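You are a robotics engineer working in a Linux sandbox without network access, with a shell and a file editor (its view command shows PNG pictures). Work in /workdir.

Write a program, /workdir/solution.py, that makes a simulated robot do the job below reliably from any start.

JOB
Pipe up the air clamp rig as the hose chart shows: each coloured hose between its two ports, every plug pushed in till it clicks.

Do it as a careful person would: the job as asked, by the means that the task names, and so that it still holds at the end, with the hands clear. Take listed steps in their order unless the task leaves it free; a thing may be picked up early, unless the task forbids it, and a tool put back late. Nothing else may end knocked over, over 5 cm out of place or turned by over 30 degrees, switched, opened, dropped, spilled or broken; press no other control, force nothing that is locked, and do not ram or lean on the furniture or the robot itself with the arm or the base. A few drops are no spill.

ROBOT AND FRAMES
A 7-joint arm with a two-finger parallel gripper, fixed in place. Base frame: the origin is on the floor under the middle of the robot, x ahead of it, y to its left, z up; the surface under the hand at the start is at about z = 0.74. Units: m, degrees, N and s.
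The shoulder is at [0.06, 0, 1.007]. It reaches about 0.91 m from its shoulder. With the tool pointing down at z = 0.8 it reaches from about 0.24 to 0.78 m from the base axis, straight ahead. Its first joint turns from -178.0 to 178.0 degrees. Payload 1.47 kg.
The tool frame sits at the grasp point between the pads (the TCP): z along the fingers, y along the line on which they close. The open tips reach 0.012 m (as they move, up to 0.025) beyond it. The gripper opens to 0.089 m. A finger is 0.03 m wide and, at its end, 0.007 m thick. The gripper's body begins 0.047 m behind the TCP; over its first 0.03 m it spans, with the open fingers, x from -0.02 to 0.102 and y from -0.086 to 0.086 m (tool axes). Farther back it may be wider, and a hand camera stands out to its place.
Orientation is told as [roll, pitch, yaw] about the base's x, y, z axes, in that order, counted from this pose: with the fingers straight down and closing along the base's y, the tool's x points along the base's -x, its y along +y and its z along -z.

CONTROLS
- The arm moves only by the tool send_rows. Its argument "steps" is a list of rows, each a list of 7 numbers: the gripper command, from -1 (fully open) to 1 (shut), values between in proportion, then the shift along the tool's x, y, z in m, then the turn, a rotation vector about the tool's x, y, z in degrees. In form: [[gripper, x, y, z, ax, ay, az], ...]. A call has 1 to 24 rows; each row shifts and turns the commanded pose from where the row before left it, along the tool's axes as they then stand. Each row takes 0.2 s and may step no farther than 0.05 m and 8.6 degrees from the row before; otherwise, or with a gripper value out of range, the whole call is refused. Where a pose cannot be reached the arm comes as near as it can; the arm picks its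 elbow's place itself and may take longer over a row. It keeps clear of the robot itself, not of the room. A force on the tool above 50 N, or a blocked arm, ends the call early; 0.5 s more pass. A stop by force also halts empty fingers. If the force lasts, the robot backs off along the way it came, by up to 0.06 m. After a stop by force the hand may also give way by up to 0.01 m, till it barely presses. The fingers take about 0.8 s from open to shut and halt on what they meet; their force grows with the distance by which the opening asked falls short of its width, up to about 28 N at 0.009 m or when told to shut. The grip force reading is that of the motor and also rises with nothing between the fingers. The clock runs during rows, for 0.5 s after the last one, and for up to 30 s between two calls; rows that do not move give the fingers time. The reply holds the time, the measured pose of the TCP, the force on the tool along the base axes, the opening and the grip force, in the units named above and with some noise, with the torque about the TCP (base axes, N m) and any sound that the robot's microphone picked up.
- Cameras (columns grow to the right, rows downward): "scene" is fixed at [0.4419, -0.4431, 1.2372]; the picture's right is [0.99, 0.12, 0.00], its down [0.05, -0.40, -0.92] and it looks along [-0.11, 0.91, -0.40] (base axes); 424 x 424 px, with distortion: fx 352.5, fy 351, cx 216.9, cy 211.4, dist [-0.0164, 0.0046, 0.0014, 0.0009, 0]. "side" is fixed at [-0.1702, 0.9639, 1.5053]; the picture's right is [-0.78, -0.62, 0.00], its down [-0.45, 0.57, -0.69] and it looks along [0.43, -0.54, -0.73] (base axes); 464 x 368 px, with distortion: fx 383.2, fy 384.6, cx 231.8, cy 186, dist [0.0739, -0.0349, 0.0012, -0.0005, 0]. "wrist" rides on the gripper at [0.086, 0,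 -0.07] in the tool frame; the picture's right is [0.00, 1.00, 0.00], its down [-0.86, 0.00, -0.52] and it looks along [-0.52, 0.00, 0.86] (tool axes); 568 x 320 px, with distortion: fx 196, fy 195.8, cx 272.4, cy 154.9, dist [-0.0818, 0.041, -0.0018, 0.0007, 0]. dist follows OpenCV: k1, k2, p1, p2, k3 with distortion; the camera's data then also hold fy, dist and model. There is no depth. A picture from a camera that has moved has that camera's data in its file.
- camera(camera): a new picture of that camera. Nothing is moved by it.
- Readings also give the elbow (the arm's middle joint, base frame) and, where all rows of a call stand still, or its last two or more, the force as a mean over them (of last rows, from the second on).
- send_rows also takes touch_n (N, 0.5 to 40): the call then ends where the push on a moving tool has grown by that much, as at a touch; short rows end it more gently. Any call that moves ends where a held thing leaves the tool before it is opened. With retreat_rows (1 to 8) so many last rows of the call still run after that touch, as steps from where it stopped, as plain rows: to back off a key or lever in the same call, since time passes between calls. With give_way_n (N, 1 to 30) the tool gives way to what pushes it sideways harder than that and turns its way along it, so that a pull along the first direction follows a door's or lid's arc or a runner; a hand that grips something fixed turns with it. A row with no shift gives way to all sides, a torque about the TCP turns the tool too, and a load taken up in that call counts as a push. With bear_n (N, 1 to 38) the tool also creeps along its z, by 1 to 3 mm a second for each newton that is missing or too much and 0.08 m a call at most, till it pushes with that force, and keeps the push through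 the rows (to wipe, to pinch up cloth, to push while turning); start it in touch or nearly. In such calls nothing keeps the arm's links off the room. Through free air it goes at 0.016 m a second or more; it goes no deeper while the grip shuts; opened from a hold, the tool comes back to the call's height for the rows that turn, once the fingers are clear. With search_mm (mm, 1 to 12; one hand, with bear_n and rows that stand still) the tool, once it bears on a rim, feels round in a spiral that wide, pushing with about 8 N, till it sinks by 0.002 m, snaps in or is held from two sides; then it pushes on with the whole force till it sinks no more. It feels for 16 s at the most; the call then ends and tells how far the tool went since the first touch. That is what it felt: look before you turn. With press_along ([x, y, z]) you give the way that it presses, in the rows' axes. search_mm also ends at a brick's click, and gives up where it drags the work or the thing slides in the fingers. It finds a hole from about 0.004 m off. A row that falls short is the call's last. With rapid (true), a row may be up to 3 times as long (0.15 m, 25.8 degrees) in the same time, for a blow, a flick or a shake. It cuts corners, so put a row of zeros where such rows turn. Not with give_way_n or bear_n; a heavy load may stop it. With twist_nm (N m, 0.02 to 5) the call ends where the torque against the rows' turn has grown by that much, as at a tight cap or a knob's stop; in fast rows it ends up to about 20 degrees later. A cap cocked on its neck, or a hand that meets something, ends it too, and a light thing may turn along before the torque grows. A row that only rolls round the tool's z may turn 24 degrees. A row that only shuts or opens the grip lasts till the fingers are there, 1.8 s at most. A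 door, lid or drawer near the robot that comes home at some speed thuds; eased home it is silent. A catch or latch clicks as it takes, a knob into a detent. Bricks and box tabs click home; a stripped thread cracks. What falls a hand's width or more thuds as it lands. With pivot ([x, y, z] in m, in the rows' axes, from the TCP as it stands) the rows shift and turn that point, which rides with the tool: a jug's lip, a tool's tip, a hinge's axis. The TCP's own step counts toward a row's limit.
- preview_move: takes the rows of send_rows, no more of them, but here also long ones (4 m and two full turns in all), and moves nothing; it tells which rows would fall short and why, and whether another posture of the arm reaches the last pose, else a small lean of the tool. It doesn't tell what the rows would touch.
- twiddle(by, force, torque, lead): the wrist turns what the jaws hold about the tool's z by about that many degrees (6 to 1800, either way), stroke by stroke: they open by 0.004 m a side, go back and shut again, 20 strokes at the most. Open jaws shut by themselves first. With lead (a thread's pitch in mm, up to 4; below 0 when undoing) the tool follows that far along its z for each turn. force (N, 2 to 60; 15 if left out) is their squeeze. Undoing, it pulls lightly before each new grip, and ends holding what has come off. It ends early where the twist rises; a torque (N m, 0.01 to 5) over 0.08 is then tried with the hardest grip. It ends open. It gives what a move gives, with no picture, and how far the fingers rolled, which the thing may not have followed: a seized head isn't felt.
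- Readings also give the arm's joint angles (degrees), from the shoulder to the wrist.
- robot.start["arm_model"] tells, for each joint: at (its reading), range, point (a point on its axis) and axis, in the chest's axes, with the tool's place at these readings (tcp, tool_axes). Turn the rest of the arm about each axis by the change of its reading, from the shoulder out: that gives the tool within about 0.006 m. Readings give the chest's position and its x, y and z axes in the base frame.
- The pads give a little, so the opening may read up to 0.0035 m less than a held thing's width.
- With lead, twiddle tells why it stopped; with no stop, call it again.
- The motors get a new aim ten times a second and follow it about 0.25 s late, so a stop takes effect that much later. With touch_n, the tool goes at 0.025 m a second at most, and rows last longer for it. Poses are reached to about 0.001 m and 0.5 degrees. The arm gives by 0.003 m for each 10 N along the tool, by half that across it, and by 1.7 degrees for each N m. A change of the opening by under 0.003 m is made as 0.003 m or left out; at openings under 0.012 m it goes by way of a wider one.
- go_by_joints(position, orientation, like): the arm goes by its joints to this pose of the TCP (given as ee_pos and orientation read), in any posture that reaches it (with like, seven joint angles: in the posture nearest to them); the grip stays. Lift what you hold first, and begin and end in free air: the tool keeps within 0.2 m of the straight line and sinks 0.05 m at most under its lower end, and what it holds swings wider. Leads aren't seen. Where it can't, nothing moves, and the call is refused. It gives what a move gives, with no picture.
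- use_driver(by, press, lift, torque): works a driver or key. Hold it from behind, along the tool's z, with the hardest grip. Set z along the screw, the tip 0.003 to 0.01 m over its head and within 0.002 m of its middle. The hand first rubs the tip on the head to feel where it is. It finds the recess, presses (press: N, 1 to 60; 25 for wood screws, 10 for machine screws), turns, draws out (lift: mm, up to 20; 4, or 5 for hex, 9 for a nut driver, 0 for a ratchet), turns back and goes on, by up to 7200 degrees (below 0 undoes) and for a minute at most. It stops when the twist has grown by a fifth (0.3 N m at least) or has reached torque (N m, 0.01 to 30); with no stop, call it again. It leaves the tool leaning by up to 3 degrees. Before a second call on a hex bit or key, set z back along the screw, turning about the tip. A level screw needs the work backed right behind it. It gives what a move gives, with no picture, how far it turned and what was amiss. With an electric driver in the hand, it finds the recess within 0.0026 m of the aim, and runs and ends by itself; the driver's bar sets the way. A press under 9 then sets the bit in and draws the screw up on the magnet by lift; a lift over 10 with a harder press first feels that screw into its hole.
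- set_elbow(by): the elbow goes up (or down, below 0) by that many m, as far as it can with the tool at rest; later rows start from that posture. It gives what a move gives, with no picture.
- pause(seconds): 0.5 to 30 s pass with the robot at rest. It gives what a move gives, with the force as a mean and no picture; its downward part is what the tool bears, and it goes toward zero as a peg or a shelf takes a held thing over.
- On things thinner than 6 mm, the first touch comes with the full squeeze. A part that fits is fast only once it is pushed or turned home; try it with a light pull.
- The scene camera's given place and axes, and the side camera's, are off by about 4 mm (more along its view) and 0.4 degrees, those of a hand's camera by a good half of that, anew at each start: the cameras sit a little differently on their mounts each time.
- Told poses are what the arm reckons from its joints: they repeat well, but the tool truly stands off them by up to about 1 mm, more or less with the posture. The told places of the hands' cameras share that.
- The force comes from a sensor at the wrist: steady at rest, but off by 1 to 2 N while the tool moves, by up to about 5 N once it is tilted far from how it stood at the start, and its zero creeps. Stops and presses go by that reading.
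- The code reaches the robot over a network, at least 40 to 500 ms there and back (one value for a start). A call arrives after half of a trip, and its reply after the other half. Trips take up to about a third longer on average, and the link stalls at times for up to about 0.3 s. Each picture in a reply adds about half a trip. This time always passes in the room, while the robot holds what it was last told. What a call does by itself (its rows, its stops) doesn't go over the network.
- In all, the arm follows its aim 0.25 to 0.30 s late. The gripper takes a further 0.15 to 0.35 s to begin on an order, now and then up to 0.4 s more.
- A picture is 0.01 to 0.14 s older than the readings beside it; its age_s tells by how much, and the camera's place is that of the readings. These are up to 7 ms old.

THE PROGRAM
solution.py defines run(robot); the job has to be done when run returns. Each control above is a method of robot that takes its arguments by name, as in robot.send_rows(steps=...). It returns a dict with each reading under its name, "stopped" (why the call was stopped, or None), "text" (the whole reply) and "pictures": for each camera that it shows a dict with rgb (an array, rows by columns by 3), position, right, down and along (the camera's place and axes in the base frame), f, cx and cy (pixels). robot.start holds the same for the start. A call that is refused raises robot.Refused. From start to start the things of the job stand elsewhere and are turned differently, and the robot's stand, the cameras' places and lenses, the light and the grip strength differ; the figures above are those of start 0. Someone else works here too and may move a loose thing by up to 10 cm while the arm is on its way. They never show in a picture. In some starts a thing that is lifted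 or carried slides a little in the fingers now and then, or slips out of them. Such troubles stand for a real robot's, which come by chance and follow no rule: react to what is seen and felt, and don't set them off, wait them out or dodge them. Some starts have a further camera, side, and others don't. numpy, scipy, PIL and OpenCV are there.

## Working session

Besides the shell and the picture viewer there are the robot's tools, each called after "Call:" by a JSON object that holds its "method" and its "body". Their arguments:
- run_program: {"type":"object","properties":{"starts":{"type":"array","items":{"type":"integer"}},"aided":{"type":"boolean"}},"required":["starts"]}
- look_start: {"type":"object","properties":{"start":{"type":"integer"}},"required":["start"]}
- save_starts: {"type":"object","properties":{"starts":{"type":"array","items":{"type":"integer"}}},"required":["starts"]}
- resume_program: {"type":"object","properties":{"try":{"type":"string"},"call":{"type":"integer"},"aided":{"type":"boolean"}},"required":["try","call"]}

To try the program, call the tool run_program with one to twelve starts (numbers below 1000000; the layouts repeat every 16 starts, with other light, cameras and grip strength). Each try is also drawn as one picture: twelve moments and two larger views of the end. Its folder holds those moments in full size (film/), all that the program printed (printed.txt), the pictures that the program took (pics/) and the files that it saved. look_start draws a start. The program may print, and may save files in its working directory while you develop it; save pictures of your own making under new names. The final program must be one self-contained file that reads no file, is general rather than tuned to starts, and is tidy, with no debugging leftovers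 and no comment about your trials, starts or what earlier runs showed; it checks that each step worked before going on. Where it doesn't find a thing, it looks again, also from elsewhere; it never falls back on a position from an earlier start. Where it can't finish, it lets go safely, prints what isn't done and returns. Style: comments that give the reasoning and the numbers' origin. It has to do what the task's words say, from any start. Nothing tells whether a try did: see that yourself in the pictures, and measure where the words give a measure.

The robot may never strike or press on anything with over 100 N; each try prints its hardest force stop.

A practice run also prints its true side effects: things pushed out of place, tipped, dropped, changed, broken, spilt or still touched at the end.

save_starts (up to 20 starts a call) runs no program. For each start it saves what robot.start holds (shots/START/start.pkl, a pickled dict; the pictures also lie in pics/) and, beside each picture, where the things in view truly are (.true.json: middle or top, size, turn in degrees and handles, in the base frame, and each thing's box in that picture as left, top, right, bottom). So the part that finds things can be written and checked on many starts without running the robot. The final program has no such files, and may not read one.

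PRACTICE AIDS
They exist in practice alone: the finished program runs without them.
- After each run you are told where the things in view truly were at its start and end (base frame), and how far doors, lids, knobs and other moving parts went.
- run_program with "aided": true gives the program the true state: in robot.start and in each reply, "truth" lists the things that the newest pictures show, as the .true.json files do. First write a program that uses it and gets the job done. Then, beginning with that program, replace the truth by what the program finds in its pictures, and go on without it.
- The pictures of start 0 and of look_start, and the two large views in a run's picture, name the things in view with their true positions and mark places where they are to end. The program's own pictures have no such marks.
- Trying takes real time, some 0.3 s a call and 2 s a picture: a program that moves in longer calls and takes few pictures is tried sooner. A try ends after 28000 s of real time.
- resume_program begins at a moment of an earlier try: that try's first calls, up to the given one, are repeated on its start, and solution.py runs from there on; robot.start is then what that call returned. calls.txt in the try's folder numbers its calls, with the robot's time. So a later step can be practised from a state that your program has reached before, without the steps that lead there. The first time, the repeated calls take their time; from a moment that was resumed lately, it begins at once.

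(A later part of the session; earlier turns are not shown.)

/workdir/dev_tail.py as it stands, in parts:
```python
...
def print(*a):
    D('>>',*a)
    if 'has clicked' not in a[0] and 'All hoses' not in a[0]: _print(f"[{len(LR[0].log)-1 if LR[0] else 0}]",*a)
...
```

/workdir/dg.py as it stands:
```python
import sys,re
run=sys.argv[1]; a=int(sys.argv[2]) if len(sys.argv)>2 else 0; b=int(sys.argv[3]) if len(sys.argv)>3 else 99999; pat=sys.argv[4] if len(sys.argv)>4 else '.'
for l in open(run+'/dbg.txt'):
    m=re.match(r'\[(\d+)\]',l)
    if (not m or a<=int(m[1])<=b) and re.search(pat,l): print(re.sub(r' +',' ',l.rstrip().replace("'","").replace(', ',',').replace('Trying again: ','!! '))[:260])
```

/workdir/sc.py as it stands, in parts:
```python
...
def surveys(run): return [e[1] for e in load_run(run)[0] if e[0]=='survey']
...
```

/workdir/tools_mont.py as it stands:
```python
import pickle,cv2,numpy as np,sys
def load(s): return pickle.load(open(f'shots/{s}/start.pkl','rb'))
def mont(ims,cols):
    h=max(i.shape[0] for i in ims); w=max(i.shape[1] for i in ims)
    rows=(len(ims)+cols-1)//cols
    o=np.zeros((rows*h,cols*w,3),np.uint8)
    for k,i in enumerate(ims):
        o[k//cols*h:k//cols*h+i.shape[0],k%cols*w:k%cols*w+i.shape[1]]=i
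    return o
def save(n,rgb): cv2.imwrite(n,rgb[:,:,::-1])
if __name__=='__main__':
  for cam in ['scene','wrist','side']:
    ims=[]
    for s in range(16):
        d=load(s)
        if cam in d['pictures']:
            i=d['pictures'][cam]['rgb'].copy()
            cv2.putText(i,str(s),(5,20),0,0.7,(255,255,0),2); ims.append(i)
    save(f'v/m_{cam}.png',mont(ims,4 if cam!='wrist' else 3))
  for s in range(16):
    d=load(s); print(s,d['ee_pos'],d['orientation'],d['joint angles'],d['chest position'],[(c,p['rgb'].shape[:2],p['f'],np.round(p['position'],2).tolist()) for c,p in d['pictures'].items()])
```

View /workdir/v/a.png

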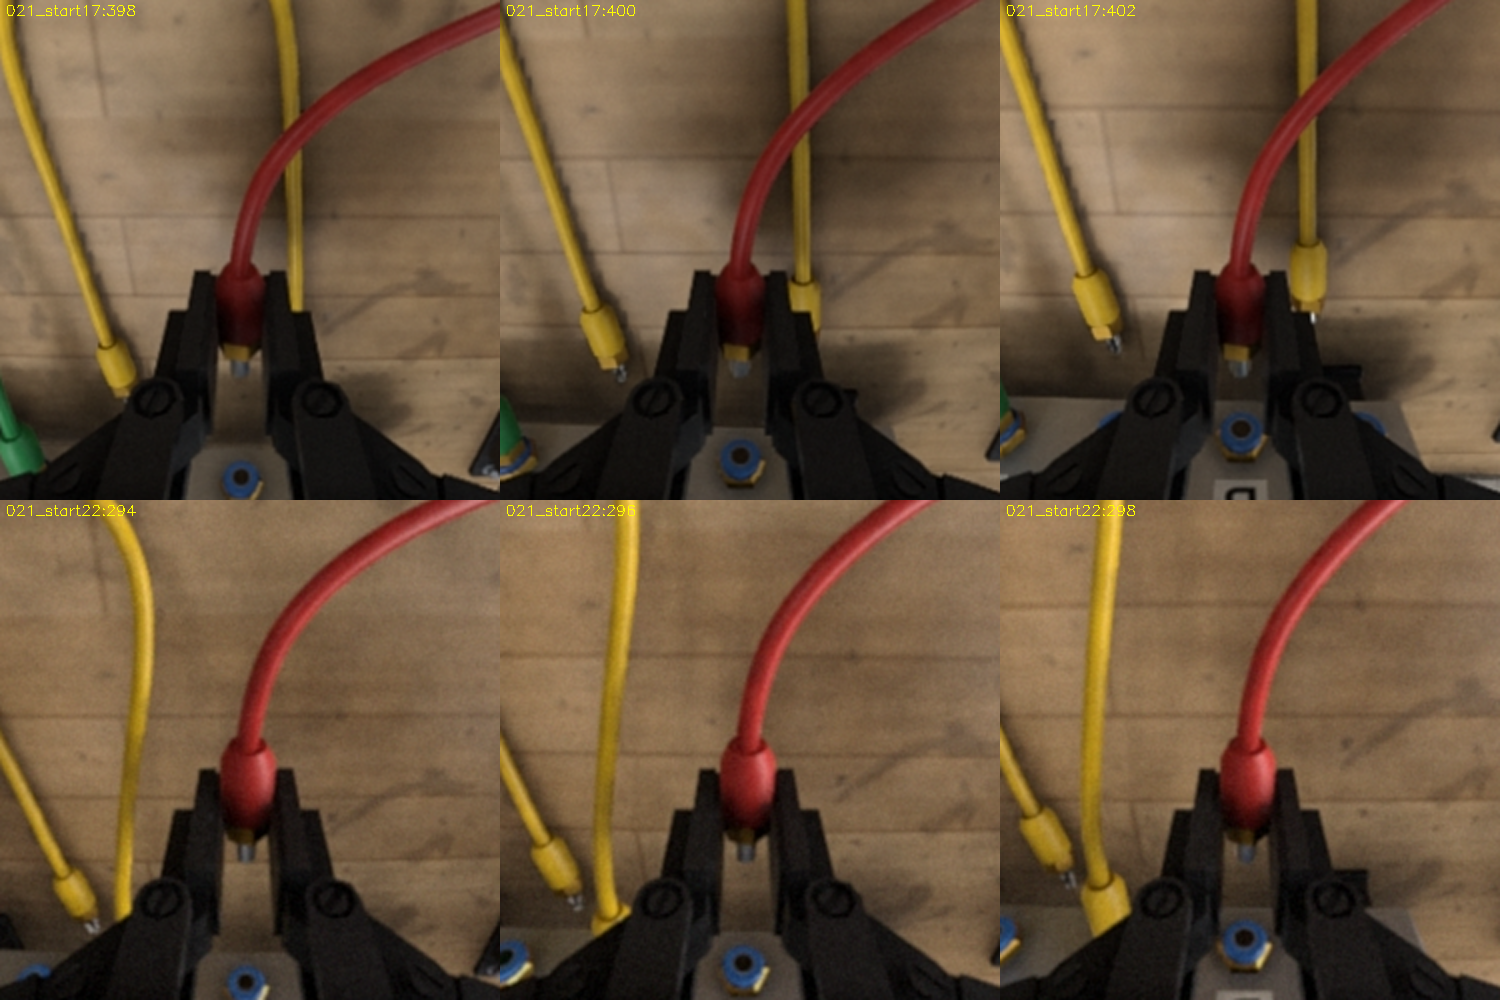

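```bash
cd /workdir; for r in runs/01[3-9]* runs/02*; do awk -v r=$r '/ take /{t=$0} / hold /{ if (t ~ /in(10|25)/) print r, t, "|", $0}' $r/dbg.txt; done | sed 's/  */ /g' | cut -c1-220; echo; grep -h -E ' take .*in(10|25)' runs/019*/dbg.txt runs/021*/dbg.txt | wc -l;  grep -h -E ' take ' runs/019*/dbg.txt runs/021*/dbg.txt | wc -l; grep -h '>> Trying' runs/019*/dbg.txt runs/021*/dbg.txt | sed 's/.*again: //' | sed 's/ [A-Z][A-Z].*//' | sort | uniq -c | sort -rn; cat t21.py t22.py t11.py
```

```text
runs/019_start23 [60] take [188, -107, 26] y-12 ro0 p-0 gap27 bite5.6 in10 | [73] hold True [-4.9 0.2 19.2] rise 1.8 len 9.9 TRUE [-4.4 0.6 19.4] 0
runs/019_start23 [842] take [-191, -76, 28] y-17 ro8 p0 gap21 bite3.4 in10 | [855] hold True [-4. 0.5 21.2] rise 0.6 len 9.9 TRUE [-3.8 0.6 22.1] 0
runs/019_start29 [725] take [-262, -71, 27] y33 ro0 p-5 gap21 bite4.6 in10 | [738] hold True [-4.2 0.2 19.6] rise -4.0 len 7.9 TRUE [-4.4 -0.7 19.7] -4
runs/021_start17 [389] take [-42, -184, 26] y-83 ro0 p-0 gap27 bite7.3 in10 | [402] hold True [-3.5 -0.1 21.8] rise -1.4 len 8.9 TRUE [ 4.6 0. 17.6] -2
runs/021_start20 [551] take [-250, -128, 29] y52 ro-8 p0 gap27 bite3.5 in10 | [564] hold True [-4.5 -0.1 20.6] rise -1.2 len 7.9 TRUE [-3.9 0.5 19.3] -3
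runs/021_start20 [861] take [10, -148, 26] y63 ro0 p-0 gap27 bite6.0 in10 | [874] hold True [-4.6 0.2 18.6] rise 0.4 len 8.9 TRUE [-3.4 -0.4 17.6] 0
runs/021_start22 [285] take [6, -174, 26] y-90 ro0 p-0 gap21 bite8.9 in25 | [298] hold True [-4.9 -0.3 15.5] rise 0.7 len 9.4 TRUE [15. 0.3 13.7] -4
runs/021_start22 [679] take [-293, -119, 28] y51 ro-8 p-0 gap21 bite3.3 in25 | [692] hold True [-4.1 -0.1 21.5] rise 1.6 len 10.4 TRUE [-4. 0.7 19.6] 1

11
195
     39 the hose has caught on something.
      6 no click at
      4 the hose slipped out.
      3 the plug doesn't find the bore.
      2 the fingers shut to 10.1 mm.
      2 something is under the fingers.
      1 the fingers shut to 10.4 mm.
      1 something is in the way at
from t12 import *
import collections
for i,h in enumerate(H):
    vs=mk(h,'closeviews'); rig=S.Rig(*h['rig'])
    p,met=S.Plug(*h['close']).fitted(vs,rig)
    pos,axes=h['taken']; vs=mk(h); v=vs[-1]; m,r=true_in_tool(h,v)
    hold=S.Hold(p,types.SimpleNamespace(pos=pos,axes=axes)); r0=hold.rises[0::2].mean(); hold.see(vs)
    tip=hold.best_tip(v.tool_axes,rig.inward); tt=m+S.TIP*np.array([-np.cos(np.radians(r)),0,-np.sin(np.radians(r))])
    e=(tip-tt)*1e3
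    ns=[S.measure_nut(x)[0] is not None for x in vs]
    t=rows(v,m,r)
    if abs(e[2])>1.3 or not all(ns) or abs(r-r0)>5: print(i,h['run'],h['call'],p.colour,ns,'err',e.round(1),'rise0 %.0f est %.0f true %.0f'%(r0,hold.rise,r),'slid %.2f'%hold.weights[1::2].sum(),'len',getattr(hold,'length',None),'true %.1f'%(t[1,1]-t[0,1]))
from t12 import *
import collections
# offline poke simulation
rng=np.random.default_rng(1)
cache=[]
for i,h in enumerate(H):
    if i in (95,) or h['run']<'013': continue
    vs=mk(h,'closeviews'); rig=S.Rig(*h['rig'])
    p,met=S.Plug(*h['close']).fitted(vs,rig); b=p.brass(vs)
    if b<0.3 and p.colour!='yellow': print('brass',i,p.colour,round(b,2))
    cache.append((i,h,p,rig))
h=H[95]; print('flipped',S.Plug(*h['close']).brass(mk(h,'closeviews')))
for S.DOUBT in (0,):
    n=[]
    for i,h,p,rig in cache:
        pos,axes=h['taken']; vs=mk(h); v=vs[-1]; m,r=true_in_tool(h,v)
        hold=S.Hold(p,types.SimpleNamespace(pos=pos,axes=axes)); hold.see(vs)
        tt=m+S.TIP*np.array([-np.cos(np.radians(r)),0,-np.sin(np.radians(r))]); ax=v.tool_axes
        for k in range(1,13):
            tip=hold.best_tip(ax,rig.inward); e=ax@(tt-tip); d=e@rig.inward
            if np.linalg.norm(e-d*rig.inward)<1.5e-3: break
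            hold.missed(-ax@tip+(0.0012-d)*rig.inward,ax,np.zeros(3),rig.inward)
        n.append((k,i))
    print(S.DOUBT,sum(k for k,i in n),len(n),[x for x in n if x[0]>1])
import sys,pickle,re,numpy as np,cv2,glob
import solution as S, replay
from tools_mont import *
def truth_at(log,c):
    for n,k,r in reversed(log[:c+1]):
        if 'truth' in r:
            t=r['truth']; t=t['things'] if isinstance(t,dict) else t; out=[]
            for x in t:
                if x['name'].endswith('hose plug'):
                    p=S.Plug(x['name'].split()[0],x['centre'],x['yaw']+90,x['tilt']-90); out.append((p.colour,p.pos-0.0075*p.axis,p.yaw,p.rise))
            return out
    return []
def collect(run):
    ev=pickle.load(open(run+'/ev.pkl','rb')); mount=ev[0][2]; rig=S.Rig(*ev[0][1])
    R=replay.Replay(run); arm=S.Arm(R); vs=[]; poses={}
    for i,(n,k,r) in enumerate(R.log[1:],1):
        if 'ee_pos' in r: arm.take(r); poses[i]=(arm.pos,arm.axes)
        if 'wrist' in r.get('pictures',{}): vs.append((i,r['pictures']['wrist'],arm.pos,arm.axes,arm.gap))
    out=[]
    for l in open(run+'/dbg.txt'):
        if not l.startswith('['): continue
        c=int(l[1:l.index(']')])
        if '  close' in l:
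            m=re.search(r'close (\w+) \[(.*?)\] y(\S+) r(\S+)',l); close=(m[1],rig.point(*(np.array(eval(m[2]))/1e3)),rig.yaw+float(m[3]),float(m[4])); cc=c; cv=[v for v in vs if v[0]<=c][-3:]
        if '  taken' in l: tk=c
        if '  hold' in l:
            out.append(dict(run=run[5:],call=c,close=close,closeviews=cv,taken=poses[tk],views=[v for v in vs if v[0]<=c][-3:],mount=mount,rig=ev[0][1],truth=truth_at(R.log,c),truth0=truth_at(R.log,cc)))
    return out
if __name__=='__main__':
    try: H=pickle.load(open('holds.pkl','rb'))
    except Exception: H=[]
    done={h['run'] for h in H}
    for run in sys.argv[1:]:
        if run[5:] not in done: H+=collect(run)
    pickle.dump(H,open('holds.pkl','wb')); print(len(H))
```

```bash
cd /workdir; grep -h 'poke tip' runs/021_start{20,31}/dbg.txt | sed 's/.*pitch//; s/([^)]*)//g' | cut -c1-170 | head -40
```

```text
 -1.6 2.9@4 4.1@8 7.5@8 8.2@12 8.7@16 9.2@18 9.9@23 10.6@26 14.5@23 snap
 -1.2 3.3@4 4.0@7 7.4@6 8.3@12 8.8@16 9.5@19 10.3@24 14.4@21 snap
 3.3 2.8@4 4.2@10 5.1@13 7.6@12 8.2@15 9.2@20 9.8@24 10.7@29 14.5@24 snap
 0.5 3.4@4 5.3@6 7.5@8 8.4@12 9.3@16 9.6@20 9.9@23 13.2@24 snap
 1.2 3.6@4 4.8@7 8.1@8 8.7@11 8.9@16 9.4@20 10.1@24 10.4@32 10.9@35 14.9@29 snap
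 1.7 3.5@5 4.6@8 7.3@7 7.7@11 8.4@15 8.7@20 8.9@24 9.2@30 9.5@33 11.3@34 12.8@37 17.5@33 snap
 -4.7 3.2@4 4.5@9 7.4@7 7.9@9 8.9@15 9.4@18 9.6@23 10.2@28 10.9@30 15.1@26 snap
 -1.2 3.7@4 4.9@6 7.5@5 8.3@9 8.5@11 9.2@17 9.2@18 9.5@23 9.7@28 9.7@32 10.2@36 13.5@32 17.7@31 snap
 -9.8 3.4@5 4.6@9 7.6@8 8.2@11 8.7@17 9.2@22 9.4@26 9.4@31 15.3@26 snap
 0.4 4.1@5 5.0@8 7.9@7 8.8@12 9.6@16 10.3@20 10.5@24 11.1@29 11.7@33 12.2@35 16.2@32 snap
 1.0 4.2@5 5.2@7 8.0@7 8.7@10 9.5@13 9.9@17 9.9@21 10.1@23 10.3@28 10.8@33 11.4@37 16.8@33 snap
 1.0 1.8@4 2.9@9 5.9@7 6.6@12 7.4@18 7.6@21 8.0@26 8.4@32 8.7@35 9.9@36 10.2@37 10.9@38 11.2@38 
 1.0 11.2@3 11.4@9 11.3@17 11.6@21 11.7@24 11.9@28 12.3@34 13.0@38 13.2@39 13.6@39 17.5@34 snap
 1.9 3.8@2 4.7@8 8.2@8 8.9@11 9.5@15 10.0@19 10.8@23 11.5@28 11.4@34 15.6@30 snap
 2.0 3.3@6 4.4@9 7.3@7 7.7@13 8.0@18 8.5@22 8.7@28 9.0@32 9.5@36 11.4@36 16.2@32 snap
 0.9 3.4@4 6.1@5 7.3@7 8.5@11 9.2@14 12.3@15 13.1@17 snap
 0.6 1.8@4 2.9@8 6.2@7 7.0@11 7.7@16 8.0@22 8.2@25 8.4@31 9.1@34 10.2@37 10.5@37 10.7@37 11.0@37 
 0.6 12.2@1 12.3@10 12.6@16 12.8@20 13.1@26 13.4@29 13.8@34 16.5@34 snap
 -1.5 3.5@3 6.4@5 7.9@7 8.9@10 10.2@15 10.9@17 14.7@15 snap
 0.1 3.7@5 4.7@8 7.7@7 8.2@10 9.1@15 9.9@19 10.4@23 11.0@28 13.7@27 snap
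 0.6 3.0@4 4.1@9 4.9@11 7.8@10 8.5@16 8.8@19 9.2@24 9.6@29 9.9@35 11.3@36 11.6@37 16.6@33 snap
 0.5 3.6@4 5.0@9 7.7@7 8.7@12 9.4@16 9.8@18 10.7@23 11.2@28 11.4@31 15.0@27 snap
```

```bash
cd /workdir; python dg.py runs/021_start20 580 900 'SURVEY|DRAW|PIPE|>>' | sed 's/SURVEY t=[0-9]* mem=[0-9]* cpu=[0-9]*//'; python - <<'E'
import sc,numpy as np
print(sc.surveys('runs/021_start20'))
E
python sc.py 021_start20:616 021_start20:639 021_start20:671 021_start20:705 021_start20:740 021_start20:775 021_start20:810 021_start20:855
```

```text
[605]  green [17,-84,7] y25 r-0 | green [97,-38,7] y21 r-1 MISSING []
[605] DRAW [61,-181,26] y24 ro0 p0 gap18 bite2.4 in0 [-38. -47. 0.] 0 -1
[639]  green [-17,-127,7] y23 r-0 | green [97,-72,8] y10 r-3 MISSING []
[639] DRAW [106,-118,26] y11 ro0 p0 gap18 bite4.5 in0 [-89. -16. 0.] 0 -1
[646] >> !! the hose has caught on something.
[671]  green [-1,-56,9] y71 r-11 | green [-26,-100,7] y60 r-1 MISSING []
[671] DRAW [143,-111,46] y51 ro0 p0 gap18 bite9.0 in0 [ 84. -32. 0.] 0 -1
[678] >> !! the hose has caught on something.
[703]  green [-15,-109,7] y63 r-2 | green [4,-60,10] y70 r-13 MISSING []
[703] DRAW [89,-87,37] y74 ro0 p0 gap18 bite9.0 in0 [ 86. -28. 0.] 0 -1
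[735]  green [82,-82,10] y70 r-14 | green [54,-128,7] y58 r-0 MISSING []
[735] PIPE green [82,-82,10] y70 r-14 -> EJECTOR 3 [0.0,-1.0,0.0]
[765] >> The green hose has clicked into EJECTOR 3.
[789]  green [38,-111,7] y41 r-0 MISSING []
[789] DRAW [120,-204,26] y45 ro0 p0 gap18 bite2.4 in0 [ 55. -24. 0.] 0 -1
[822]  green [72,-149,7] y53 r-2 MISSING []
[822] DRAW [171,-221,26] y62 ro0 p0 gap18 bite2.4 in0 [-58. 16. 0.] 0 -1
[854]  green [6,-145,7] y63 r-2 MISSING []
[854] PIPE green [6,-145,7] y63 r-2 -> VALVE D [1.0,-1.0,15.0]
[887] >> The green hose has clicked into VALVE D.
[52, 107, 160, 213, 268, 309, 363, 422, 456, 513, 544, 605, 639, 671, 703, 735, 789, 822, 854, 912]
```

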